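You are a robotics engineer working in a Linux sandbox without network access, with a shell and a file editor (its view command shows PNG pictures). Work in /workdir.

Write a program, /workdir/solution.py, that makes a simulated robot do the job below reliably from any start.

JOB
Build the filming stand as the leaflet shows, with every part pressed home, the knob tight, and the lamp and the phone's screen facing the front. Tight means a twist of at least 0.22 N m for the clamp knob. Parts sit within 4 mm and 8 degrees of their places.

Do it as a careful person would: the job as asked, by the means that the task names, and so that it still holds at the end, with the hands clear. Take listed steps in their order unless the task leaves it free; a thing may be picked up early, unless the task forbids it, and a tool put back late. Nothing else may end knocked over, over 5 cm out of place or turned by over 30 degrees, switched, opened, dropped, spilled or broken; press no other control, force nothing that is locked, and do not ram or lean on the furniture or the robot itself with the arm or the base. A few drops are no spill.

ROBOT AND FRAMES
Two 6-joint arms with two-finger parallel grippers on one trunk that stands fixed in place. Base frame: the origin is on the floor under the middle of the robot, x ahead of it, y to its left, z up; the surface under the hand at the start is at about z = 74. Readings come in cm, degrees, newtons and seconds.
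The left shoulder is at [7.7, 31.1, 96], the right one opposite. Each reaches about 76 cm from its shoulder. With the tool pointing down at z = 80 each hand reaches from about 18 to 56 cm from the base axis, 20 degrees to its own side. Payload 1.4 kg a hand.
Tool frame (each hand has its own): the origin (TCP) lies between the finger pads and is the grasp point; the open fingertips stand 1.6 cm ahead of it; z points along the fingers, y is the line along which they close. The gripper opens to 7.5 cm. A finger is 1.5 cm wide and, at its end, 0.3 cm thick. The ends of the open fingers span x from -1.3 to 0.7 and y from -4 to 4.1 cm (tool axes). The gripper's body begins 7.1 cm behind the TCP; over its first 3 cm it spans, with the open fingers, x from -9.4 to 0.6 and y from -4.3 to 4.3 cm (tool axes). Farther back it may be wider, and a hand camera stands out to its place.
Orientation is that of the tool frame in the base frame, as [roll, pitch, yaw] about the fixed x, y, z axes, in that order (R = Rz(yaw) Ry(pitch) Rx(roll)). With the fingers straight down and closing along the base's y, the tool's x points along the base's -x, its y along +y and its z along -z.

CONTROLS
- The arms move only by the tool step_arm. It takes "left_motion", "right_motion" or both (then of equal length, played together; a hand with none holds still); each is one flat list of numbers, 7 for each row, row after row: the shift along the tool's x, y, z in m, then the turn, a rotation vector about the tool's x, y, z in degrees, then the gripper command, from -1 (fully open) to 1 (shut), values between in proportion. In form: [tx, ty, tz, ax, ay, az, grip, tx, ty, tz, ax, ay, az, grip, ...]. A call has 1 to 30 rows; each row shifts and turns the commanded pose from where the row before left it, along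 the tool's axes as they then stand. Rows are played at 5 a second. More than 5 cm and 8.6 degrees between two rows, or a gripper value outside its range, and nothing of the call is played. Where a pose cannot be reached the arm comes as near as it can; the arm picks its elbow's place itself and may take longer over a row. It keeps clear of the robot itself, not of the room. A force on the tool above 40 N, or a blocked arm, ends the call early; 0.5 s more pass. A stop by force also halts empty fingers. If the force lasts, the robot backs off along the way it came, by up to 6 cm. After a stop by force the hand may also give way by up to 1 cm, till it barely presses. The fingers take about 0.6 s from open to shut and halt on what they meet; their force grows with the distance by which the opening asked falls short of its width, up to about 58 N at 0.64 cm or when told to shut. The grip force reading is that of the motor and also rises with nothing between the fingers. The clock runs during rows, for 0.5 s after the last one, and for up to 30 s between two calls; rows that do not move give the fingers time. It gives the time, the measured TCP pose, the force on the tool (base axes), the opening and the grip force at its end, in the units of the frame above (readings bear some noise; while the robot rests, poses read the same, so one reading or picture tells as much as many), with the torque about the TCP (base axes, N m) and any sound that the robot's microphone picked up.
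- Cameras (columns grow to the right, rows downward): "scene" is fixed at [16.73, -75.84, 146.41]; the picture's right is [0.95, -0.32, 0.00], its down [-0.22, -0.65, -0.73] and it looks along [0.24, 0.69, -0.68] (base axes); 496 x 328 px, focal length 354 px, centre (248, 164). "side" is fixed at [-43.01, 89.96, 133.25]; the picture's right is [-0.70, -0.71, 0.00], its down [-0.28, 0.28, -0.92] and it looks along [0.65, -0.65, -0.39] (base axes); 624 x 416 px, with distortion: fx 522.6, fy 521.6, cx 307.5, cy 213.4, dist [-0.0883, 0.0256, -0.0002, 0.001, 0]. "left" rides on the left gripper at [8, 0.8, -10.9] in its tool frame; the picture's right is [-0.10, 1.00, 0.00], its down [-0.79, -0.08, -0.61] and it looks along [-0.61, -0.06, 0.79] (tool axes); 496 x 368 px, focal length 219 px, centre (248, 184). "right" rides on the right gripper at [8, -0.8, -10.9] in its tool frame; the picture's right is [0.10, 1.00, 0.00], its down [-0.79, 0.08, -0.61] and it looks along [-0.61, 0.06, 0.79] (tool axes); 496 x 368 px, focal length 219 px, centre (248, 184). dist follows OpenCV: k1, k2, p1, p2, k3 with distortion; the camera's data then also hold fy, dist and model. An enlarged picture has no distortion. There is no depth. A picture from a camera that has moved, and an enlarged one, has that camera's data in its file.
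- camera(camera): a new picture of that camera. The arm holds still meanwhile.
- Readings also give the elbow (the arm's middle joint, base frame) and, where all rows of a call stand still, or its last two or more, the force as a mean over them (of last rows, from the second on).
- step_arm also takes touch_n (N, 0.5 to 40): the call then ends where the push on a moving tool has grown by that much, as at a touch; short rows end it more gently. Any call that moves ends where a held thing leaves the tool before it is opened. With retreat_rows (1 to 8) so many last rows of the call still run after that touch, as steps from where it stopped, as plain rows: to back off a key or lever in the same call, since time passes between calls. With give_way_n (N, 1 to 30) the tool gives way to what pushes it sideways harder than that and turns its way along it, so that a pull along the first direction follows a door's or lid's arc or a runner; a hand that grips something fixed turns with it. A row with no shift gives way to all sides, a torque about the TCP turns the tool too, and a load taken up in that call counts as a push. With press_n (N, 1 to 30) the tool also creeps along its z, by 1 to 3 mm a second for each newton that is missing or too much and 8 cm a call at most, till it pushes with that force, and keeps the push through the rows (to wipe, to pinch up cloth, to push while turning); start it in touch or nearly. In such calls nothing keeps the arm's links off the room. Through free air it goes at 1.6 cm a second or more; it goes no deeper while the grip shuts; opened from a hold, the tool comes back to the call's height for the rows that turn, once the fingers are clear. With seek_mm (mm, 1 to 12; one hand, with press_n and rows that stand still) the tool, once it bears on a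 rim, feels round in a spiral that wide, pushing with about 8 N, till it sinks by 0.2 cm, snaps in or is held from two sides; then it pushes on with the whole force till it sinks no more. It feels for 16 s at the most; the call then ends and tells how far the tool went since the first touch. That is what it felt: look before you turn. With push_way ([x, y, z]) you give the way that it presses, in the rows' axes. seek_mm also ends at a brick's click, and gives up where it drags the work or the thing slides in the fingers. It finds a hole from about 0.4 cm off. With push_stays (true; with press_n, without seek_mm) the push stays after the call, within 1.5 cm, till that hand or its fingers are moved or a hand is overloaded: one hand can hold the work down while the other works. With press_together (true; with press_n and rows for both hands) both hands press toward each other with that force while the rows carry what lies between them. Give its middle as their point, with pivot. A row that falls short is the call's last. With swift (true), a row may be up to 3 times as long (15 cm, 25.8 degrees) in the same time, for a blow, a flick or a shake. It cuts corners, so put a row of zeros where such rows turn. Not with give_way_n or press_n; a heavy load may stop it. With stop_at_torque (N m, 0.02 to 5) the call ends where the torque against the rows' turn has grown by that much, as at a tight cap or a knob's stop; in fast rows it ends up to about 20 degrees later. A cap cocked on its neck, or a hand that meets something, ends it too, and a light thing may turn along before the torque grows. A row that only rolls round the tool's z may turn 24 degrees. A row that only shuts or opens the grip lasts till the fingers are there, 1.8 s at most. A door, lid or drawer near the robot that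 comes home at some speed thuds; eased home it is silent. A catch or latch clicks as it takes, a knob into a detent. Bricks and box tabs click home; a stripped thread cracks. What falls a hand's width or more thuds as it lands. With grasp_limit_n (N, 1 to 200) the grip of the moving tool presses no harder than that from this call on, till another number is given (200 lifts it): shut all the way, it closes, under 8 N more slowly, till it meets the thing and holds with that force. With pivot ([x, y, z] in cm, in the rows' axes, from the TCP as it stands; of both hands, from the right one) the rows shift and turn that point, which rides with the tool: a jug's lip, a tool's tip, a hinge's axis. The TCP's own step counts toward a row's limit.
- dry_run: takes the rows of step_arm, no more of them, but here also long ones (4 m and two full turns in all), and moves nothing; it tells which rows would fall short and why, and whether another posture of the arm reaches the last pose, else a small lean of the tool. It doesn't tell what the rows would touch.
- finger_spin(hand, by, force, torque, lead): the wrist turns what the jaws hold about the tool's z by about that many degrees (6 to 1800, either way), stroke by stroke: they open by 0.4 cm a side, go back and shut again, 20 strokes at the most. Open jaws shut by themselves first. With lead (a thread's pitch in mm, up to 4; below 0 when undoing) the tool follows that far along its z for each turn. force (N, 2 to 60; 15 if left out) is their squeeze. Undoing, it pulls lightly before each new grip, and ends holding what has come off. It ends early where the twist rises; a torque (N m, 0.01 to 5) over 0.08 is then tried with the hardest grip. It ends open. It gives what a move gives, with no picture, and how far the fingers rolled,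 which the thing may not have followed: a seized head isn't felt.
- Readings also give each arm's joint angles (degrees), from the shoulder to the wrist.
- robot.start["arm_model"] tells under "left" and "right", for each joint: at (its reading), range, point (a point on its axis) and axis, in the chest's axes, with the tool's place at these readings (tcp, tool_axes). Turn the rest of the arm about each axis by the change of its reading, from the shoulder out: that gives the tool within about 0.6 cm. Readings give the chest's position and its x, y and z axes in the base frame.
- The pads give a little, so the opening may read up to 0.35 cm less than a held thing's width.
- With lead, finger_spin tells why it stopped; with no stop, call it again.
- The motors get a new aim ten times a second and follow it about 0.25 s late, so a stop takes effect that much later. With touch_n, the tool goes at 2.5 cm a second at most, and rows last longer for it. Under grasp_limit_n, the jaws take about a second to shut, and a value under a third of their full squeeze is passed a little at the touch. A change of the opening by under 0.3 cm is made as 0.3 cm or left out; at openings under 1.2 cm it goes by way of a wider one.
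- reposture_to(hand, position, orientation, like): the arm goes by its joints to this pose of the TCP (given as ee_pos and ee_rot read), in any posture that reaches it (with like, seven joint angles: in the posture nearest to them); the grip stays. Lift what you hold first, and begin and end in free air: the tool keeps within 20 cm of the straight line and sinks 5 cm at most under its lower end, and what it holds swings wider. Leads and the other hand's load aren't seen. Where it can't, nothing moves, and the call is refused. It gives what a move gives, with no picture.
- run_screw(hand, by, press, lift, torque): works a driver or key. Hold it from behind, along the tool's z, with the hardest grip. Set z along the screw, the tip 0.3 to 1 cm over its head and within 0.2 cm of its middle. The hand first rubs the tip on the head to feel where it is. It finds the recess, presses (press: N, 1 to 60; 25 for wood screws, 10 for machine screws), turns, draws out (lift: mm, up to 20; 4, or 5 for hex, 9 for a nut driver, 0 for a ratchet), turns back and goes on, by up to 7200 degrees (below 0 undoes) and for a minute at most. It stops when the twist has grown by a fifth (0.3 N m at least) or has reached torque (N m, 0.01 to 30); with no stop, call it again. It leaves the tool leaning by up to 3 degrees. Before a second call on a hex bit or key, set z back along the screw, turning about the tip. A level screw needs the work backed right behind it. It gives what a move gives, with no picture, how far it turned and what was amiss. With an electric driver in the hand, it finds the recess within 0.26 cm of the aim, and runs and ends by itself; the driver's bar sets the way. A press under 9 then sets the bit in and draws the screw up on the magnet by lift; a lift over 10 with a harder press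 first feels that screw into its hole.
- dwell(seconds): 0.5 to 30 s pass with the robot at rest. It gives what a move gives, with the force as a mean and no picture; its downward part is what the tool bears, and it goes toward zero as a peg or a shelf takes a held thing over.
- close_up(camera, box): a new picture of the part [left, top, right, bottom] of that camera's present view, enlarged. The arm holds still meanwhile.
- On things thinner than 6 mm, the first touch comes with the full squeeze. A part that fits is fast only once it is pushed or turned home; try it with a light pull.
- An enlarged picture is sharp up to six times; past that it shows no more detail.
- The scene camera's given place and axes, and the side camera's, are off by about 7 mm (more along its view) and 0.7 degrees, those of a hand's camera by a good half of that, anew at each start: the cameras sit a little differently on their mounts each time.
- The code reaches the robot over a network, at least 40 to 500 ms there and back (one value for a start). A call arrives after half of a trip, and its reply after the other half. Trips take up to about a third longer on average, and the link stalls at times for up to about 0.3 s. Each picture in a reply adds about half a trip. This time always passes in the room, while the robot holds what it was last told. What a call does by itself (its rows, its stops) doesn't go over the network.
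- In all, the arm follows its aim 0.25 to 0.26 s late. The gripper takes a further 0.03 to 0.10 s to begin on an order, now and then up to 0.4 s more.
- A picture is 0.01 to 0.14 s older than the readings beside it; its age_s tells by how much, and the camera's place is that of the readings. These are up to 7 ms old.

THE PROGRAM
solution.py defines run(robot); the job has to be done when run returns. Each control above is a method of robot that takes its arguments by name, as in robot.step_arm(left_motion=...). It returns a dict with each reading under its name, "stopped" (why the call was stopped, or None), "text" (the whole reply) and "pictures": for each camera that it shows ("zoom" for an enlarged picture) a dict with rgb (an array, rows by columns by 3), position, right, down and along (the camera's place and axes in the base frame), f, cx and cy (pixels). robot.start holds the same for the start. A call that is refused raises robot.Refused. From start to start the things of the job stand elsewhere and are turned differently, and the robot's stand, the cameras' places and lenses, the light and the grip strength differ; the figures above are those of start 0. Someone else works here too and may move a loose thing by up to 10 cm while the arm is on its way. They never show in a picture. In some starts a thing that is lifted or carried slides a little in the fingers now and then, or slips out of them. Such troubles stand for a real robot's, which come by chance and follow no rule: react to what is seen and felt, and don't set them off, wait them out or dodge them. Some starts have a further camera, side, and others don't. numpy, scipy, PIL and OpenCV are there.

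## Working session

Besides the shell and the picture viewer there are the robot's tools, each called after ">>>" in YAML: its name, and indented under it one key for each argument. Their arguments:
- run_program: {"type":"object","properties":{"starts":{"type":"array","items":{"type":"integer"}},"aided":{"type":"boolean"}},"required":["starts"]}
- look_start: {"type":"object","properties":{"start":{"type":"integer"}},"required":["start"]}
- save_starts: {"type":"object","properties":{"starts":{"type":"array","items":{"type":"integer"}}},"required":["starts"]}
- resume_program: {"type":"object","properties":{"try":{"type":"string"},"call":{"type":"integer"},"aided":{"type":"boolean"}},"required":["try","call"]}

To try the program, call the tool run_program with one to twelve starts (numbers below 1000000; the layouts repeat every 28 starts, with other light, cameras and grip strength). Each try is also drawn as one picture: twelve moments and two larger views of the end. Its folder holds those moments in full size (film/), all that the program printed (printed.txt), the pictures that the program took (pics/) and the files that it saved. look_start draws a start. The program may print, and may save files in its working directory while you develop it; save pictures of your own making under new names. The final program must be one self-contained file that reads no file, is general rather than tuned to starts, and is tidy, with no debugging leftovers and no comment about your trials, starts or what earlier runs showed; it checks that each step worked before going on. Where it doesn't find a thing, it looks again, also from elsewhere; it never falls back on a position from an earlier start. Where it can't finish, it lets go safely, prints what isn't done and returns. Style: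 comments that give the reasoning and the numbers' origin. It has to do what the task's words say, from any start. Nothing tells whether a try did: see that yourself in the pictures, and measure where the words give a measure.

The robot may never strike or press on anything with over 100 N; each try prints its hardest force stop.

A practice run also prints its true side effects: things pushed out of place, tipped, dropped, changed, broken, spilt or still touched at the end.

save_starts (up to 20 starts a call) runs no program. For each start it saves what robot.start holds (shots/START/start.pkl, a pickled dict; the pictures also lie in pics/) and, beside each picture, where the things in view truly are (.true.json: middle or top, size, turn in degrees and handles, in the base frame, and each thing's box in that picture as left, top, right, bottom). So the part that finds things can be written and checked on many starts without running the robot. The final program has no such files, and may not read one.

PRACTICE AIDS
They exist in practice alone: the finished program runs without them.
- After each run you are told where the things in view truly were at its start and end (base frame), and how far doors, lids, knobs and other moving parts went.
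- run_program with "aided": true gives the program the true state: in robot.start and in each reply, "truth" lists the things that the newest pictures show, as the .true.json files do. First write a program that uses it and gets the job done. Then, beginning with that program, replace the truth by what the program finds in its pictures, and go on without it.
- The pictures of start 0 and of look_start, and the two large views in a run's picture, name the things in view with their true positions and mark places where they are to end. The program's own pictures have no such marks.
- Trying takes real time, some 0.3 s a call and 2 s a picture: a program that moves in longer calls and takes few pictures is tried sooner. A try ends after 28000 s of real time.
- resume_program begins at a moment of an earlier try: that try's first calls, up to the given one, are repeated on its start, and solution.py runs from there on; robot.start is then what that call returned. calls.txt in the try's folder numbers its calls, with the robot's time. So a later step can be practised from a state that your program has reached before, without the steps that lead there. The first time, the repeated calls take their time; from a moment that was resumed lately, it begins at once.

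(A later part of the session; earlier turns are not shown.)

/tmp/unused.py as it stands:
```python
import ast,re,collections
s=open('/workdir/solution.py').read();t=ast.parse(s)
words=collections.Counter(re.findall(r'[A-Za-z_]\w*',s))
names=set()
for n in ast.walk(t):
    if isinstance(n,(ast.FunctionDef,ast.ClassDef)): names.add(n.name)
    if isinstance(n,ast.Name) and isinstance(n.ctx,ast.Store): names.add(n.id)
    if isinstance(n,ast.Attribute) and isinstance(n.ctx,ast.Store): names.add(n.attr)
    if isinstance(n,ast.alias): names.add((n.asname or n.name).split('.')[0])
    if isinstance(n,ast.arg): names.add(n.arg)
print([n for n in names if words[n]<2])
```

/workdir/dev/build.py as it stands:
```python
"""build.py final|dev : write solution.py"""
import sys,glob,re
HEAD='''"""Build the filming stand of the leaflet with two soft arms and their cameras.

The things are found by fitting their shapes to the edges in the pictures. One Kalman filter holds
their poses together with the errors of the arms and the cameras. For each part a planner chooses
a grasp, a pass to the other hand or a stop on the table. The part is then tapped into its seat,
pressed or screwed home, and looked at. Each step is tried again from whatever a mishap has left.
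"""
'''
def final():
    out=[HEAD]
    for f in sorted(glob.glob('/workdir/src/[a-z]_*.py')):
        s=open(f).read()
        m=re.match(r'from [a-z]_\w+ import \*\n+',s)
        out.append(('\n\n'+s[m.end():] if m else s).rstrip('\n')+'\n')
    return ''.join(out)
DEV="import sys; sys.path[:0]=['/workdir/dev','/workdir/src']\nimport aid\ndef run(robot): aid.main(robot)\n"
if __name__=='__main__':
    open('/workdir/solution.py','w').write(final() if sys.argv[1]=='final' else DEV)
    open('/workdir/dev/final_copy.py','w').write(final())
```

```bash
cd /workdir; cp src/i_search.py /tmp/i_new.py; cp /tmp/src_bak9/i_search.py src/i_search.py; ./s4 45 62 2>&1 | cut -c1-200; cp /tmp/i_new.py src/i_search.py; sed -n 1,30p dev/f5.py | cut -c1-220
```

```text
45 34s off [-0.5  0.5] [15/16 d0.3] cradle 27c 1.6cm tilt 91/0 BAD; doubt 10
62 28s off [ 0.2 -0. ] [10/13 d0.6] medium  24c 0.6cm tilt 19/0 BAD; doubt 11
from f2 import *
def step_views(run,name):
    L=open(f'runs/{run}/log.txt').read()
    m=re.search(r'\[(\d+) t=\d+ cpu=\d+\] STEP '+name,L);n=int(m.group(1))
    g=int(re.search(r'\[(\d+) t=\d+ cpu=\d+\] GRASP',L[m.end():]).group(1))
    calls=[int(l.split()[0]) for l in open(f'/workdir/runs/{run}/calls.txt') if 'close_up' in l]
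    return n,[c for c in calls if n<c<=g]
def mkview(b,run,c):
    p,line=pic(run,c)
    if p['position'][2]>125: return b.view('scene',p)
    side=min(SIDES,key=lambda s:abs(p['position'][1]-(30 if s=='left' else -30)))
    # the nearer eye to the other arm's park is not known: go by the lens
    side=min(SIDES,key=lambda s:norm(np.array(p['position'])[:2]-foot(s)[:2]))
    v=b.view(side,p);v.balls=[];v.covers=v.covers[list(b.arms).index(side):][:1];b.keep(v);return v
if __name__=='__main__':
  out=[]
  for run in sys.argv[1:]:
    g=glob.glob(f'runs/0[56][791]_start{run}')
    if not g: continue
    run=g[0].split('/')[1]
    try: n,calls=step_views(run,'cradle')
    except Exception as e: print(run,'no step');continue
    j=cp(run,n);b=j.bench;th=b.all(CRADLE)[0];views=[];msg=''
    for c in calls[:3]:
        v=mkview(b,run,c)
        if v.share(CRADLE,th.T)<.5 or v.f<250: continue
        views.append(v);b.observe(v,th,NUDGE if len(views)==1 else None,least=.5);res=j.scout.look_for(th,views)
        msg+=' %.2f%s'%(res.score,'c' if res.clear else '')+('(%.2f %.2f)'%(res.support,res.crosswise) if res.score else '')
        if res.score>.25 and res.clear: break
    print(run,calls[:3],msg,'up',th.T[2,:3].round(2),'mid',th.middle.round(1),'z',th.T[:3,2].round(2),flush=True)
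```

```bash
cd /workdir; sed -i 's/0\[56\]\[791\]_start/0[56][79123]_start/' dev/f5.py; A="218 219 220 222 223 224 225"; B="226 227 228 229 230 231 232 233"; ./py dev/f5.py $A > /tmp/n1 2>&1 & ./py dev/f5.py $B > /tmp/n2 2>&1; wait; cp /tmp/src_bak9/i_search.py src/i_search.py; ./py dev/f5.py $A > /tmp/p1 2>&1 & ./py dev/f5.py $B > /tmp/p2 2>&1; wait; cp /tmp/i_new.py src/i_search.py; paste -d'\n' <(cat /tmp/p1 /tmp/p2) <(cat /tmp/n1 /tmp/n2) | sed 's/\[[0-9, ]*\] //; s/  */ /g' | cut -c1-150; diff /tmp/src_bak9/i_search.py src/i_search.py
```

```text
061_start218 0.29c(0.78 0.38) up [-0.01 0.06 1. ] mid [ 51.3 -31.4 77.1] z [ 0.01 -0.06 1. ]
061_start218 0.29c(0.78 0.38) up [-0.01 0.06 1. ] mid [ 51.3 -31.4 77.1] z [ 0.01 -0.06 1. ]
061_start219 0.28c(0.75 0.41) up [0. 0.01 1. ] mid [ 51.8 -14.9 77.5] z [-0. -0.01 1. ]
061_start219 0.28c(0.75 0.41) up [0. 0.01 1. ] mid [ 51.8 -14.9 77.5] z [-0. -0.01 1. ]
061_start220 0.36(0.90 0.51) up [-0.01 -1. -0.08] mid [ 56.6 -26.5 75.4] z [-0.13 -0.99 -0.08]
061_start220 0.36(0.90 0.51) up [-0.01 -1. -0.08] mid [ 56.6 -26.5 75.4] z [-0.13 -0.99 -0.08]
061_start222 0.30c(0.76 0.51) up [0.01 0.12 0.99] mid [ 55.5 -17.6 77.6] z [-0.01 -0.12 0.99]
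061_start222 0.30c(0.76 0.51) up [0.01 0.12 0.99] mid [ 55.5 -17.6 77.6] z [-0.01 -0.12 0.99]
061_start223 0.36c(0.84 0.69) up [0. 0.04 1. ] mid [ 51. -30.6 77.3] z [-0. -0.04 1. ]
061_start223 0.36c(0.84 0.69) up [0. 0.04 1. ] mid [ 51. -30.6 77.3] z [-0. -0.04 1. ]
062_start224 0.22(0.85 0.24) up [ 0.01 -0.93 0.37] mid [ 43.4 -21.3 74.5] z [ 0.06 -0.93 0.37]
062_start224 0.22(0.85 0.24) up [ 0.01 -0.93 0.37] mid [ 43.4 -21.3 74.5] z [ 0.06 -0.93 0.37]
062_start225 0.21c(0.63 0.50) up [ 0.01 -1. -0.08] mid [ 43.7 -16.5 75.8] z [ 0.37 -0.93 -0.08]
062_start225 0.21c(0.63 0.50) up [ 0.01 -1. -0.08] mid [ 43.7 -16.5 75.8] z [ 0.37 -0.93 -0.08]
062_start226 0.40c(0.83 0.73) up [0.01 0.09 1. ] mid [ 52.6 -10. 77.2] z [-0.01 -0.09 1. ]
062_start226 0.40c(0.83 0.73) up [0.01 0.09 1. ] mid [ 52.6 -10. 77.2] z [-0.01 -0.09 1. ]
062_start227 0.43c(0.94 0.79) up [-0. -1. -0.04] mid [ 31.1 -17.1 75.6] z [ 1. -0.02 -0.04]
062_start227 0.43c(0.94 0.79) up [-0. -1. -0.04] mid [ 31.1 -17.1 75.6] z [ 1. -0.02 -0.04]
063_start228 0.30c(0.70 0.60) up [-0.01 -0.03 1. ] mid [ 59.3 -13.2 77.2] z [0.01 0.03 1. ]
063_start228 0.30c(0.70 0.60) up [-0.01 -0.03 1. ] mid [ 59.3 -13.2 77.2] z [0.01 0.03 1. ]
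063_start229 0.32(0.86 0.58) 0.36(0.62 0.50) 0.42c(0.64 0.52) up [ 0. 1. -0.] mid [ 58.9 -43.7 75. ] z [-0.03 1. -0. ]
063_start229 0.32(0.86 0.58) 0.36(0.62 0.50) 0.42c(0.64 0.52) up [ 0. 1. -0.] mid [ 58.9 -43.7 75. ] z [-0.03 1. -0. ]
063_start230 0.38c(0.81 0.67) up [0.01 0.1 1. ] mid [ 56.9 -12.4 77. ] z [-0.01 -0.1 1. ]
063_start230 0.38c(0.81 0.67) up [0.01 0.1 1. ] mid [ 56.9 -12.4 77. ] z [-0.01 -0.1 1. ]
063_start231 0.40c(0.93 0.84) up [ 0.02 -1. 0. ] mid [ 20.5 -10.6 75.5] z [ 0.98 -0.22 0. ]
063_start231 0.40c(0.93 0.84) up [ 0.02 -1. 0. ] mid [ 20.5 -10.6 75.5] z [ 0.98 -0.22 0. ]
063_start232 0.36c(0.81 0.58) up [-0.01 0.26 0.97] mid [ 43.6 -19.7 75.8] z [0.01 0.26 0.97]
063_start232 0.36c(0.81 0.58) up [-0.01 0.26 0.97] mid [ 43.6 -19.7 75.8] z [0.01 0.26 0.97]
063_start233 0.30c(0.76 0.69) up [-0.04 -1. -0.02] mid [ 69. -18. 75.3] z [ 1. 0.04 -0.02]
063_start233 0.30c(0.76 0.69) up [-0.04 -1. -0.02] mid [ 69. -18. 75.3] z [ 1. 0.04 -0.02]
62a63,65
>         if kind is CRADLE:
>             # Its slot is so deep that it may be black with shade.
>             ranges[kind.body.distance(points) < -0.15, 4] = 0
```

```bash
cd /workdir; ./py dev/build.py final; awk 'length>140{print FILENAME":"FNR": "$0}' solution.py; ./py /tmp/unused.py; rm -rf /tmp/src_bak10; cp -r src /tmp/src_bak10; cp solution.py /tmp/final_065.py; ./py -c "import ast;ast.parse(open('solution.py').read())"
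```

```text
['__getitem__', '__len__']
```

>>> run_program:
  starts: [240,241,242,243,244,245]

```text
start 240: the program ran to its end; ended at 1842 s after 1011 calls; force stops 0; side effects: none; picture: runs/065_start240/film.png
truly, at the start (base frame, cm): stand base middle [53.0, 4.8, 76.3], turned 93.0 degrees; spacer sleeve middle [42.1, 25.7, 75.5], turned 93.0 degrees; short stand arm middle [58.9, 24.9, 75.6], turned 30.0 degrees; spacer sleeve middle [33.0, 44.0, 75.5], turned -174.0 degrees; long stand arm middle [58.7, 39.4, 75.6], turned 178.0 degrees; spacer sleeve middle [47.4, 41.0, 75.5], turned -174.0 degrees; medium stand arm middle [34.0, 15.2, 75.6], turned 160.0 degrees; phone middle [51.1, -9.9, 78.6], turned 180.0 degrees; shutter remote middle [41.9, -41.3, 74.8], turned 29.0 degrees; square column middle [31.0, -33.6, 75.8], turned -113.0 degrees; clamp knob middle [37.9, -10.8, 75.6], turned 63.0 degrees; microphone middle [25.7, -22.5, 75.1], turned -170.0 degrees; foam windscreen middle [47.1, -39.7, 75.5], turned 15.0 degrees; video lamp middle [50.0, -29.9, 78.7], turned -90.0 degrees; phone cradle middle [51.1, -13.7, 77.1], turned 0.0 degrees; parts block middle [50.0, -26.9, 75.7], turned -90.0 degrees
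truly, at the end (base frame, cm): stand base middle [34.8, 12.3, 76.3], turned -89.0 degrees; spacer sleeve middle [37.3, 12.3, 79.3], turned 92.0 degrees; short stand arm middle [37.1, 15.8, 81.2], turned -88.0 degrees; spacer sleeve middle [37.3, 12.3, 86.9], turned 1.0 degrees; long stand arm middle [37.4, 6.8, 85.0], turned -88.0 degrees; spacer sleeve middle [37.2, 12.3, 83.1], turned -178.0 degrees; medium stand arm middle [33.6, 12.3, 88.8], turned -89.0 degrees; phone middle [29.3, 12.2, 93.8], turned -89.0 degrees; shutter remote middle [31.6, 5.4, 76.7], turned 91.0 degrees; square column middle [37.3, 12.3, 83.6], turned -88.0 degrees; clamp knob middle [37.3, 12.3, 90.8], turned 102.0 degrees; microphone middle [37.0, 19.8, 83.9], turned -88.0 degrees; foam windscreen middle [37.0, 19.8, 86.1], turned 60.0 degrees; video lamp middle [37.6, 0.8, 88.0], turned -88.0 degrees; phone cradle middle [29.3, 12.2, 90.1], turned 91.0 degrees
The stand is built and checked.

start 241: the program ran to its end; ended at 1844 s after 1041 calls; force stops 0; side effects: none; picture: runs/065_start241/film.png
truly, at the start (base frame, cm): stand base middle [53.2, 11.4, 76.3], turned 126.0 degrees; spacer sleeve middle [46.0, 49.2, 75.5], turned -77.0 degrees; short stand arm middle [54.9, 42.8, 75.6], turned 91.0 degrees; spacer sleeve middle [37.3, 29.6, 75.5], turned 38.0 degrees; long stand arm middle [65.5, 40.5, 75.6], turned 160.0 degrees; spacer sleeve middle [38.3, 43.8, 75.5], turned -41.0 degrees; medium stand arm middle [48.3, 32.8, 75.6], turned -13.0 degrees; phone middle [55.6, -8.3, 78.6], turned 179.0 degrees; shutter remote middle [34.4, 0.9, 75.4], turned -115.0 degrees; square column middle [32.8, -27.9, 75.9], turned 89.0 degrees; clamp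 knob middle [39.5, -6.7, 75.6], turned -90.0 degrees; microphone middle [67.0, -30.1, 75.5], turned -47.0 degrees; foam windscreen middle [71.5, -6.8, 75.5], turned -123.0 degrees; video lamp middle [54.2, -37.6, 75.3], turned 155.0 degrees; phone cradle middle [55.5, -12.1, 77.1], turned -1.0 degrees; work board middle [49.7, 7.7, 74.3], turned -91.0 degrees
truly, at the end (base frame, cm): stand base middle [37.0, 11.7, 76.3], turned -91.0 degrees; spacer sleeve middle [39.5, 11.7, 86.9], turned 89.0 degrees; short stand arm middle [39.5, 15.1, 81.2], turned -91.0 degrees; spacer sleeve middle [39.5, 11.6, 79.3], turned 179.0 degrees; long stand arm middle [39.4, 6.1, 85.0], turned -91.0 degrees; spacer sleeve middle [39.5, 11.6, 83.1], turned -91.0 degrees; medium stand arm middle [35.8, 11.8, 88.8], turned -92.0 degrees; phone middle [31.5, 11.9, 93.8], turned -91.0 degrees; shutter remote middle [33.5, 5.0, 76.7], turned 89.0 degrees; square column middle [39.5, 11.6, 83.6], turned -91.0 degrees; clamp knob middle [39.5, 11.6, 90.8], turned -65.0 degrees; microphone middle [39.6, 19.1, 83.9], turned -91.0 degrees; foam windscreen middle [39.6, 19.1, 86.1], turned 41.0 degrees; video lamp middle [39.3, 0.1, 88.0], turned -91.0 degrees; phone cradle middle [31.5, 11.9, 90.1], turned 88.0 degrees
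The stand is built and checked.

start 242: the program ran to its end; ended at 2080 s after 908 calls; force stops 0; side effects: none; picture: runs/065_start242/film.png
truly, at the start (base frame, cm): stand base middle [46.1, 2.2, 76.3], turned -92.0 degrees; spacer sleeve middle [39.0, 38.0, 75.5], turned 158.0 degrees; short stand arm middle [52.4, 41.0, 75.6], turned 170.0 degrees; spacer sleeve middle [41.9, 29.1, 75.5], turned 50.0 degrees; long stand arm middle [58.8, 24.6, 75.6], turned 103.0 degrees; spacer sleeve middle [32.4, 44.0, 75.5], turned 42.0 degrees; medium stand arm middle [60.5, 7.4, 75.6], turned -58.0 degrees; phone middle [51.5, -14.0, 78.6], turned 178.0 degrees; shutter remote middle [29.9, 1.4, 75.4], turned -103.0 degrees; square column middle [55.5, -38.2, 82.4], turned 153.0 degrees; clamp knob middle [38.6, -14.4, 75.6], turned -30.0 degrees; microphone middle [63.9, -32.5, 75.4], turned -2.0 degrees; foam windscreen middle [33.1, -36.0, 76.1], turned -175.0 degrees; video lamp middle [47.6, -40.1, 75.6], turned 57.0 degrees; phone cradle middle [52.1, -21.4, 75.5], turned -6.0 degrees; phone block middle [51.5, -16.0, 75.7], turned -92.0 degrees
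truly, at the end (base frame, cm): stand base middle [35.4, 12.1, 76.3], turned -90.0 degrees; spacer sleeve middle [37.9, 12.1, 83.1], turned 0.0 degrees; short stand arm middle [37.9, 15.6, 81.2], turned -90.0 degrees; spacer sleeve middle [37.9, 12.1, 79.3], turned 91.0 degrees; long stand arm middle [37.9, 6.6, 85.0], turned -90.0 degrees; spacer sleeve middle [37.9, 12.1, 86.9], turned -90.0 degrees; medium stand arm middle [34.2, 12.2, 88.8], turned -90.0 degrees; phone middle [30.0, 12.2, 93.8], turned -89.0 degrees; shutter remote middle [32.1, 5.3, 76.7], turned -90.0 degrees; square column middle [37.9, 12.1, 83.6], turned -90.0 degrees; clamp knob middle [37.9, 12.1, 90.8], turned 41.0 degrees; microphone middle [37.8, 19.6, 83.9], turned 0.0 degrees; foam windscreen middle [37.8, 19.6, 86.1], turned -145.0 degrees; video lamp middle [38.0, 0.6, 88.0], turned -90.0 degrees; phone cradle middle [29.9, 12.2, 90.1], turned 91.0 degrees
The stand is built and checked.

start 243: the program ran to its end; ended at 1853 s after 1078 calls; force stops 0; side effects: none; picture: runs/065_start243/film.png
truly, at the start (base frame, cm): stand base middle [28.6, -8.3, 76.3], turned -177.0 degrees; spacer sleeve middle [38.7, 7.7, 75.5], turned 104.0 degrees; short stand arm middle [25.3, 5.7, 75.6], turned 64.0 degrees; spacer sleeve middle [24.1, 14.5, 75.5], turned -88.0 degrees; long stand arm middle [43.4, 30.3, 75.6], turned -164.0 degrees; spacer sleeve middle [28.2, 27.9, 75.5], turned 39.0 degrees; medium stand arm middle [32.9, 18.6, 75.6], turned 168.0 degrees; phone middle [41.3, -21.5, 78.6], turned -180.0 degrees; shutter remote middle [21.4, -37.0, 75.4], turned -62.0 degrees; square column middle [36.1, -30.6, 75.9], turned 174.0 degrees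; clamp knob middle [24.8, -20.9, 75.6], turned -156.0 degrees; microphone middle [46.7, -13.9, 75.7], turned 47.0 degrees; foam windscreen middle [21.3, -29.6, 76.1], turned 69.0 degrees; video lamp middle [43.0, -52.0, 75.1], turned -157.0 degrees; phone cradle middle [52.7, -32.6, 75.5], turned -87.0 degrees; work board middle [35.3, -5.5, 74.3], turned -90.0 degrees
truly, at the end (base frame, cm): stand base middle [37.0, 11.0, 76.3], turned -86.0 degrees; spacer sleeve middle [39.5, 11.1, 83.1], turned -87.0 degrees; short stand arm middle [39.3, 14.6, 81.2], turned -87.0 degrees; spacer sleeve middle [39.5, 11.1, 79.3], turned 93.0 degrees; long stand arm middle [39.7, 5.6, 85.0], turned -87.0 degrees; spacer sleeve middle [39.4, 11.2, 86.9], turned 3.0 degrees; medium stand arm middle [35.7, 11.0, 88.8], turned -87.0 degrees; phone middle [31.5, 10.7, 93.8], turned -87.0 degrees; shutter remote middle [34.0, 3.9, 76.7], turned -86.0 degrees; square column middle [39.4, 11.1, 83.6], turned -87.0 degrees; clamp knob middle [39.4, 11.1, 90.8], turned -82.0 degrees; microphone middle [39.0, 18.6, 83.9], turned -177.0 degrees; foam windscreen middle [39.0, 18.6, 86.1], turned 0.0 degrees; video lamp middle [40.1, -0.4, 88.0], turned -87.0 degrees; phone cradle middle [31.5, 10.8, 90.1], turned 94.0 degrees
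Trying again: the short arm slipped out of the hand.
Trying again: the sleeve is not where it was.
The stand is built and checked.

start 244: the program ran to its end; ended at 1659 s after 996 calls; force stops 0; side effects: none; picture: runs/065_start244/film.png
truly, at the start (base frame, cm): stand base middle [47.7, -13.2, 76.3], turned -87.0 degrees; spacer sleeve middle [60.6, 2.1, 75.5], turned -177.0 degrees; short stand arm middle [53.9, 8.3, 75.6], turned 116.0 degrees; spacer sleeve middle [31.3, -12.3, 75.5], turned -91.0 degrees; long stand arm middle [56.9, 19.8, 75.6], turned -6.0 degrees; spacer sleeve middle [32.2, 14.9, 75.5], turned 87.0 degrees; medium stand arm middle [34.2, 25.9, 75.6], turned -159.0 degrees; phone middle [53.3, -32.0, 78.6], turned -179.0 degrees; shutter remote middle [42.4, -57.2, 75.4], turned 65.0 degrees; square column middle [39.1, -38.9, 75.9], turned -27.0 degrees; clamp knob middle [36.3, -33.3, 75.6], turned 1.0 degrees; microphone middle [41.7, -33.4, 75.7], turned -106.0 degrees; foam windscreen middle [64.1, -21.8, 76.1], turned -51.0 degrees; video lamp middle [44.2, -61.8, 75.1], turned -27.0 degrees; phone cradle middle [64.2, -39.3, 75.5], turned -4.0 degrees; work board middle [46.9, -16.1, 74.3], turned -89.0 degrees
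truly, at the end (base frame, cm): stand base middle [35.2, 12.2, 76.3], turned -87.0 degrees; spacer sleeve middle [37.7, 12.4, 86.9], turned -177.0 degrees; short stand arm middle [37.5, 15.8, 81.2], turned -87.0 degrees; spacer sleeve middle [37.7, 12.3, 83.1], turned 2.0 degrees; long stand arm middle [37.9, 6.8, 85.0], turned -87.0 degrees; spacer sleeve middle [37.7, 12.3, 79.3], turned 93.0 degrees; medium stand arm middle [34.0, 12.2, 88.8], turned -88.0 degrees; phone middle [29.7, 12.0, 93.8], turned -87.0 degrees; shutter remote middle [32.1, 5.2, 76.7], turned 93.0 degrees; square column middle [37.7, 12.3, 83.6], turned -177.0 degrees; clamp knob middle [37.7, 12.3, 90.8], turned -34.0 degrees; microphone middle [37.3, 19.8, 83.9], turned -87.0 degrees; foam windscreen middle [37.3, 19.8, 86.1], turned -148.0 degrees; video lamp middle [38.2, 0.8, 88.0], turned -87.0 degrees; phone cradle middle [29.7, 12.1, 90.1], turned 92.0 degrees
The stand is built and checked.

start 245: the program ran to its end; ended at 2158 s after 1172 calls; force stops 0; side effects: none; picture: runs/065_start245/film.png
truly, at the start (base frame, cm): stand base middle [52.8, 3.8, 76.3], turned 74.0 degrees; spacer sleeve middle [45.0, 24.1, 75.5], turned -36.0 degrees; short stand arm middle [66.3, 9.3, 75.6], turned 88.0 degrees; spacer sleeve middle [38.8, 5.4, 75.5], turned 88.0 degrees; long stand arm middle [52.4, 39.1, 75.6], turned 76.0 degrees; spacer sleeve middle [61.9, 37.4, 75.5], turned 134.0 degrees; medium stand arm middle [33.5, 26.6, 75.6], turned 163.0 degrees; phone middle [57.5, -12.2, 78.6], turned -178.0 degrees; shutter remote middle [35.5, -22.5, 75.4], turned -142.0 degrees; square column middle [68.4, 0.6, 75.8], turned 19.0 degrees; clamp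 knob middle [40.6, -13.8, 75.6], turned 2.0 degrees; microphone middle [65.6, -37.5, 75.6], turned -161.0 degrees; foam windscreen middle [43.4, -43.5, 75.5], turned -82.0 degrees; video lamp middle [58.2, -40.2, 75.4], turned 115.0 degrees; phone cradle middle [56.5, -21.1, 75.5], turned 176.0 degrees; work board middle [50.9, 3.6, 74.3], turned -88.0 degrees
truly, at the end (base frame, cm): stand base middle [39.6, 16.7, 76.2], turned -90.0 degrees; spacer sleeve middle [42.0, 16.7, 79.3], turned 0.0 degrees; short stand arm middle [41.9, 20.2, 81.2], turned -89.0 degrees; spacer sleeve middle [41.9, 16.7, 83.1], turned -90.0 degrees; long stand arm middle [41.9, 11.2, 84.9], turned -90.0 degrees; spacer sleeve middle [41.9, 16.7, 86.8], turned 90.0 degrees; medium stand arm middle [38.1, 16.8, 88.7], turned -91.0 degrees; phone middle [33.7, 16.8, 93.6], turned -90.0 degrees; shutter remote middle [36.1, 9.8, 76.5], turned -90.0 degrees; square column middle [41.9, 16.7, 83.6], turned -180.0 degrees; clamp knob middle [41.8, 16.7, 90.7], turned -29.0 degrees; microphone middle [41.8, 24.2, 83.9], turned 0.0 degrees; foam windscreen middle [41.8, 24.2, 86.0], turned 90.0 degrees; video lamp middle [41.8, 5.2, 87.9], turned -90.0 degrees; phone cradle middle [33.8, 16.9, 89.9], turned -90.0 degrees
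Trying again: the medium arm is not where it was.
Trying again: the sleeve is not where it was.
Trying again: the medium arm is not where it was.
The stand is built and checked.
```

```bash
cd /workdir; cmp solution.py /tmp/final_065.py && echo same; ls runs/065_start245 | head; ls runs/065_start245/film | tail -4
```

```text
same
calls.txt
film
film.png
pics
printed.txt
solution.py
08_1270s.png
09_1568s.png
10_1837s.png
11_2158s.png
```

View /workdir/runs/065_start245/film.png

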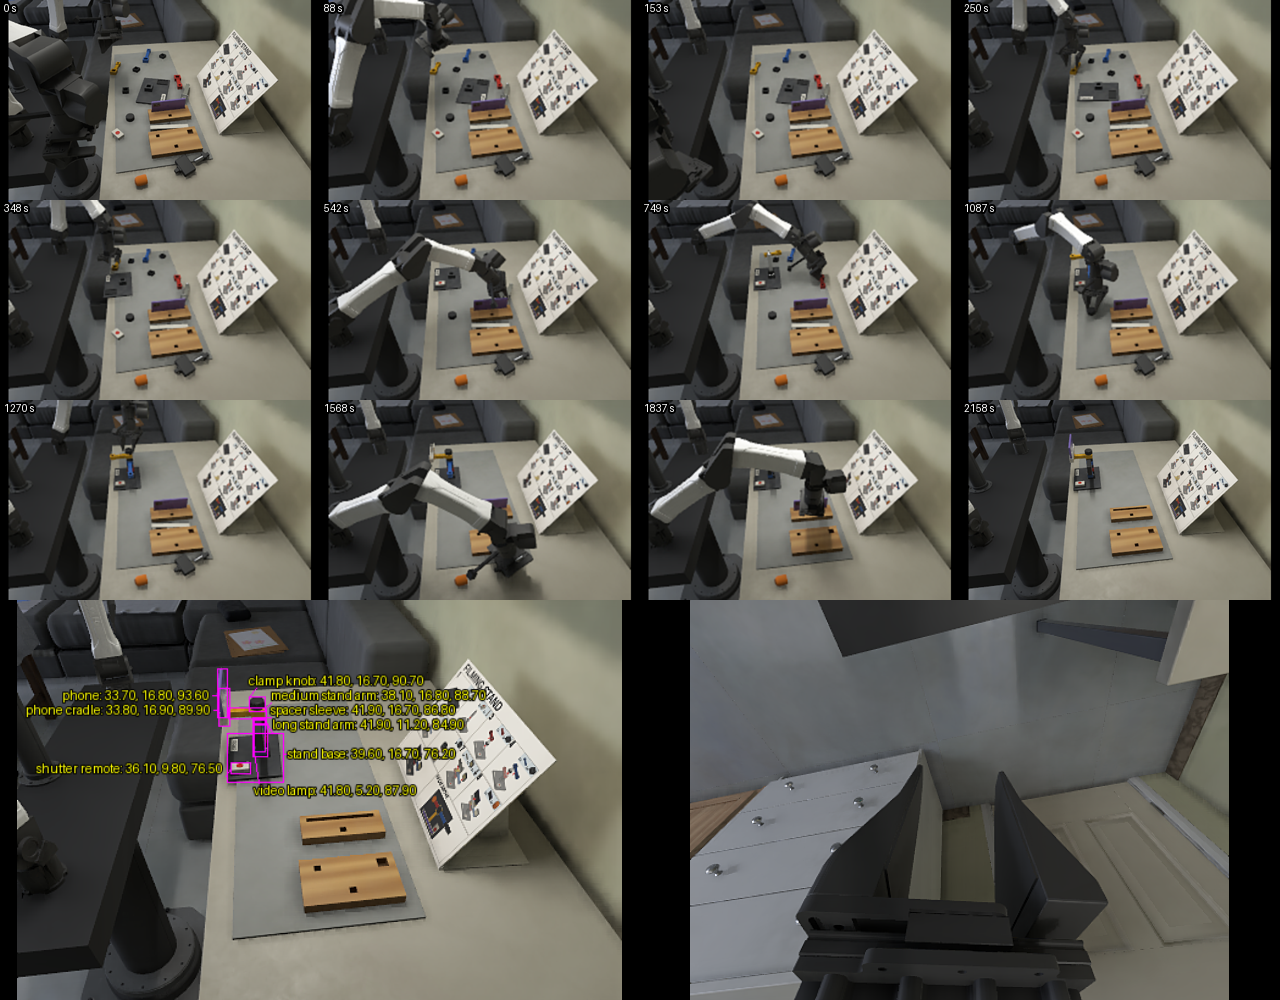

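```bash
cd /workdir && cmp solution.py /tmp/final_065.py && echo same && wc -l solution.py && ls runs | tail -8
```

```text
same
3255 solution.py
064_start238
064_start239
065_start240
065_start241
065_start242
065_start243
065_start244
065_start245
```

>>> run_program:
  starts: [246,247,248,249]

```text
start 246: the program ran to its end; ended at 1828 s after 1060 calls; force stops 1, the hardest at 40 N; side effects: none; picture: runs/066_start246/film.png
truly, at the start (base frame, cm): stand base middle [46.0, -15.7, 76.3], turned -168.0 degrees; spacer sleeve middle [38.4, 6.1, 75.5], turned 7.0 degrees; short stand arm middle [61.7, 8.3, 75.6], turned 111.0 degrees; spacer sleeve middle [30.4, 26.2, 75.5], turned 4.0 degrees; long stand arm middle [49.1, 26.2, 75.6], turned 6.0 degrees; spacer sleeve middle [36.5, 29.2, 75.5], turned 159.0 degrees; medium stand arm middle [45.3, 14.5, 75.6], turned 70.0 degrees; phone middle [51.0, -27.6, 78.6], turned -180.0 degrees; shutter remote middle [26.9, -33.6, 75.2], turned -174.0 degrees; square column middle [61.6, -19.6, 75.6], turned -131.0 degrees; clamp knob middle [34.0, -28.7, 75.6], turned 0.0 degrees; microphone middle [57.5, -51.4, 75.7], turned 10.0 degrees; foam windscreen middle [27.6, -25.4, 76.1], turned -56.0 degrees; video lamp middle [50.0, -57.9, 75.1], turned 149.0 degrees; phone cradle middle [51.0, -31.4, 77.1], turned 0.0 degrees; work board middle [44.9, -11.7, 74.3], turned -90.0 degrees
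truly, at the end (base frame, cm): stand base middle [34.3, 11.8, 76.3], turned -88.0 degrees; spacer sleeve middle [36.8, 11.9, 86.9], turned 1.0 degrees; short stand arm middle [36.7, 15.3, 81.2], turned -88.0 degrees; spacer sleeve middle [36.8, 11.8, 79.3], turned -178.0 degrees; long stand arm middle [37.0, 6.4, 85.0], turned -89.0 degrees; spacer sleeve middle [36.8, 11.8, 83.1], turned 2.0 degrees; medium stand arm middle [33.1, 11.9, 88.8], turned -90.0 degrees; phone middle [28.8, 11.8, 93.8], turned -90.0 degrees; shutter remote middle [31.1, 4.8, 76.7], turned -88.0 degrees; square column middle [36.8, 11.9, 83.6], turned 92.0 degrees; clamp knob middle [36.8, 11.9, 90.8], turned 128.0 degrees; microphone middle [36.6, 19.3, 83.9], turned -88.0 degrees; foam windscreen middle [36.6, 19.3, 86.1], turned -160.0 degrees; video lamp middle [37.1, 0.4, 88.0], turned -89.0 degrees; phone cradle middle [28.8, 11.9, 90.1], turned 90.0 degrees
Trying again: the sleeve is not where it was.
The stand is built and checked.

start 247: the program ran to its end; ended at 1974 s after 1005 calls; force stops 0; side effects: none; picture: runs/066_start247/film.png
truly, at the start (base frame, cm): stand base middle [49.9, 12.0, 76.3], turned 16.0 degrees; spacer sleeve middle [38.3, 41.3, 75.5], turned 47.0 degrees; short stand arm middle [31.5, 19.0, 75.6], turned -32.0 degrees; spacer sleeve middle [29.2, 7.8, 75.5], turned -82.0 degrees; long stand arm middle [58.7, 36.0, 75.6], turned -179.0 degrees; spacer sleeve middle [29.1, 42.4, 75.5], turned 114.0 degrees; medium stand arm middle [39.3, 33.5, 75.6], turned 87.0 degrees; phone middle [51.1, -10.3, 78.6], turned 179.0 degrees; shutter remote middle [38.2, -35.9, 75.4], turned 83.0 degrees; square column middle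 [63.6, -5.2, 75.7], turned -38.0 degrees; clamp knob middle [36.0, -8.5, 75.6], turned 160.0 degrees; microphone middle [38.7, -20.8, 75.7], turned -165.0 degrees; foam windscreen middle [32.5, -28.9, 76.1], turned -12.0 degrees; video lamp middle [49.8, -30.3, 78.7], turned -91.0 degrees; phone cradle middle [51.1, -14.1, 77.1], turned -1.0 degrees; work board middle [45.4, 5.8, 74.3], turned -91.0 degrees
truly, at the end (base frame, cm): stand base middle [35.8, 13.5, 76.3], turned -90.0 degrees; spacer sleeve middle [38.4, 13.5, 83.1], turned -1.0 degrees; short stand arm middle [38.3, 17.0, 81.2], turned -90.0 degrees; spacer sleeve middle [38.3, 13.6, 79.3], turned 0.0 degrees; long stand arm middle [38.3, 8.0, 85.0], turned -90.0 degrees; spacer sleeve middle [38.3, 13.6, 86.9], turned -91.0 degrees; medium stand arm middle [34.6, 13.6, 88.8], turned -91.0 degrees; phone middle [30.3, 13.7, 93.8], turned -90.0 degrees; shutter remote middle [32.5, 6.6, 76.7], turned 90.0 degrees; square column middle [38.3, 13.5, 83.6], turned 180.0 degrees; clamp knob middle [38.3, 13.5, 90.8], turned 152.0 degrees; microphone middle [38.4, 21.0, 83.9], turned -1.0 degrees; foam windscreen middle [38.3, 21.0, 86.1], turned -107.0 degrees; video lamp middle [38.2, 2.0, 88.0], turned -92.0 degrees; phone cradle middle [30.4, 13.7, 90.1], turned 89.0 degrees
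The stand is built and checked.

start 248: the program ran to its end; ended at 602 s after 260 calls; force stops 0; side effects: none; picture: runs/066_start248/film.png
truly, at the start (base frame, cm): stand base middle [46.2, -3.3, 76.3], turned -90.0 degrees; spacer sleeve middle [37.4, 35.9, 75.5], turned 41.0 degrees; short stand arm middle [62.5, 28.1, 75.6], turned 10.0 degrees; spacer sleeve middle [31.8, 5.9, 75.5], turned 20.0 degrees; long stand arm middle [52.5, 15.8, 75.6], turned 126.0 degrees; spacer sleeve middle [35.8, 21.7, 75.5], turned -126.0 degrees; medium stand arm middle [45.2, 33.3, 75.6], turned 17.0 degrees; phone middle [52.3, -19.3, 78.6], turned -180.0 degrees; shutter remote middle [35.3, -35.4, 75.4], turned -82.0 degrees; square column middle [32.5, -30.0, 75.9], turned 176.0 degrees; clamp knob middle [35.3, -20.4, 75.6], turned 0.0 degrees; microphone middle [34.8, -42.7, 75.7], turned -124.0 degrees; foam windscreen middle [61.7, -12.8, 76.1], turned 166.0 degrees; video lamp middle [49.5, -47.3, 75.4], turned -110.0 degrees; phone cradle middle [57.1, -27.6, 75.5], turned 173.0 degrees; phone block middle [52.3, -21.3, 75.7], turned -90.0 degrees
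truly, at the end (base frame, cm): stand base middle [36.6, 11.6, 76.3], turned -87.0 degrees; spacer sleeve middle [35.5, 31.6, 75.5], turned 41.0 degrees; short stand arm middle [62.5, 28.2, 75.6], turned 10.0 degrees; spacer sleeve middle [31.3, 29.3, 75.5], turned 99.0 degrees; long stand arm middle [52.5, 15.9, 75.6], turned 126.0 degrees; spacer sleeve middle [39.9, 28.7, 75.5], turned -85.0 degrees; medium stand arm middle [45.2, 33.4, 75.6], turned 17.0 degrees; phone middle [52.2, -19.2, 78.6], turned -180.0 degrees; shutter remote middle [33.6, 4.6, 76.7], turned -88.0 degrees; square column middle [39.1, 11.7, 83.6], turned -87.0 degrees; clamp knob middle [35.2, -20.2, 75.6], turned 0.0 degrees; microphone middle [34.7, -42.6, 75.7], turned -124.0 degrees; foam windscreen middle [61.6, -12.8, 76.1], turned -117.0 degrees; video lamp middle [49.5, -47.2, 75.4], turned -109.0 degrees; phone cradle middle [57.0, -27.5, 75.5], turned 173.0 degrees
Trying again: the left arm was stopped on its way.
Trying again: no free way for the left arm.
Trying again: no free way for the left arm.
Trying again: no free way for the left arm.
Trying again: no free way for the left arm.
Trying again: no free way for the left arm.
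Trying again: no free way for the left arm.
Trying again: no free way for the left arm.
Trying again: no free way for the left arm.
Giving up: nine tries have failed. Not done: sleeve, short arm, sleeve, long arm, sleeve, medium arm, clamp knob, cradle, lamp, microphone, phone, windscreen
Trying again: no free way for the left arm.
Trying again: no free way for the left arm.
Trying again: no free way for the left arm.
Trying again: no free way for the left arm.
Trying again: no free way for the left arm.
Trying again: no free way for the left arm.
Trying again: no free way for the left arm.
Trying again: no free way for the left arm.
Trying again: no free way for the left arm.
The hands are not clear: nine tries have failed.

start 249: the program ran to its end; ended at 1796 s after 999 calls; force stops 0; side effects: none; picture: runs/066_start249/film.png
truly, at the start (base frame, cm): stand base middle [45.4, -7.8, 76.3], turned 178.0 degrees; spacer sleeve middle [60.1, -4.3, 75.5], turned -26.0 degrees; short stand arm middle [51.3, 36.6, 75.6], turned -71.0 degrees; spacer sleeve middle [55.3, 21.8, 75.5], turned 19.0 degrees; long stand arm middle [36.3, 35.5, 75.6], turned -178.0 degrees; spacer sleeve middle [29.2, 24.5, 75.5], turned 158.0 degrees; medium stand arm middle [55.3, 6.9, 75.6], turned -27.0 degrees; phone middle [51.1, -18.8, 78.6], turned 179.0 degrees; shutter remote middle [31.0, -33.5, 75.4], turned 82.0 degrees; square column middle [29.1, -26.1, 76.0], turned 125.0 degrees; clamp knob middle [32.2, -18.9, 75.6], turned -85.0 degrees; microphone middle [64.8, -18.6, 75.1], turned 20.0 degrees; foam windscreen middle [30.4, -5.0, 76.1], turned 166.0 degrees; video lamp middle [49.7, -38.8, 78.7], turned -91.0 degrees; phone cradle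 middle [42.9, 6.9, 75.5], turned 143.0 degrees; phone block middle [51.1, -20.8, 75.7], turned -91.0 degrees
truly, at the end (base frame, cm): stand base middle [33.2, 11.5, 76.3], turned -89.0 degrees; spacer sleeve middle [35.7, 11.6, 86.9], turned -90.0 degrees; short stand arm middle [35.7, 15.0, 81.2], turned -90.0 degrees; spacer sleeve middle [35.7, 11.5, 83.1], turned 90.0 degrees; long stand arm middle [35.6, 6.0, 85.0], turned -90.0 degrees; spacer sleeve middle [35.7, 11.5, 79.3], turned -180.0 degrees; medium stand arm middle [31.9, 11.6, 88.8], turned -91.0 degrees; phone middle [27.7, 11.7, 93.8], turned -91.0 degrees; shutter remote middle [29.8, 4.8, 76.7], turned -90.0 degrees; square column middle [35.7, 11.5, 83.6], turned 90.0 degrees; clamp knob middle [35.7, 11.5, 90.8], turned -36.0 degrees; microphone middle [35.7, 19.0, 83.9], turned 180.0 degrees; foam windscreen middle [35.7, 19.0, 86.1], turned -122.0 degrees; video lamp middle [35.6, 0.0, 88.0], turned -90.0 degrees; phone cradle middle [27.7, 11.7, 90.1], turned 89.0 degrees
The stand is built and checked.
```

```bash
cd /workdir && cmp solution.py /tmp/final_065.py && echo same && ls runs/066_start248 runs/066_start248/film && tail -25 runs/066_start248/calls.txt | cut -c1-260
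```

```text
same
runs/066_start248:
calls.txt
film
film.png
pics
printed.txt
solution.py

runs/066_start248/film:
00_0s.png
01_31s.png
02_53s.png
03_110s.png
04_130s.png
05_172s.png
06_229s.png
07_294s.png
08_350s.png
09_433s.png
10_507s.png
11_602s.png
236 527.9 s step_arm
237 529.3 s step_arm
238 530.3 s step_arm
239 531.8 s step_arm
240 533.6 s step_arm
241 533.9 s close_up
242 534.4 s close_up
243 541.2 s step_arm
244 542.5 s dwell
245 546.3 s dwell
246 550.0 s dwell
247 554.1 s dwell
248 558.2 s dwell
249 562.4 s dwell
250 566.6 s dwell
251 570.9 s dwell
252 574.9 s dwell
253 578.2 s dwell
254 581.4 s dwell
255 584.7 s dwell
256 588.0 s dwell
257 591.4 s dwell
258 594.7 s dwell
259 598.1 s dwell
260 601.4 s dwell
```

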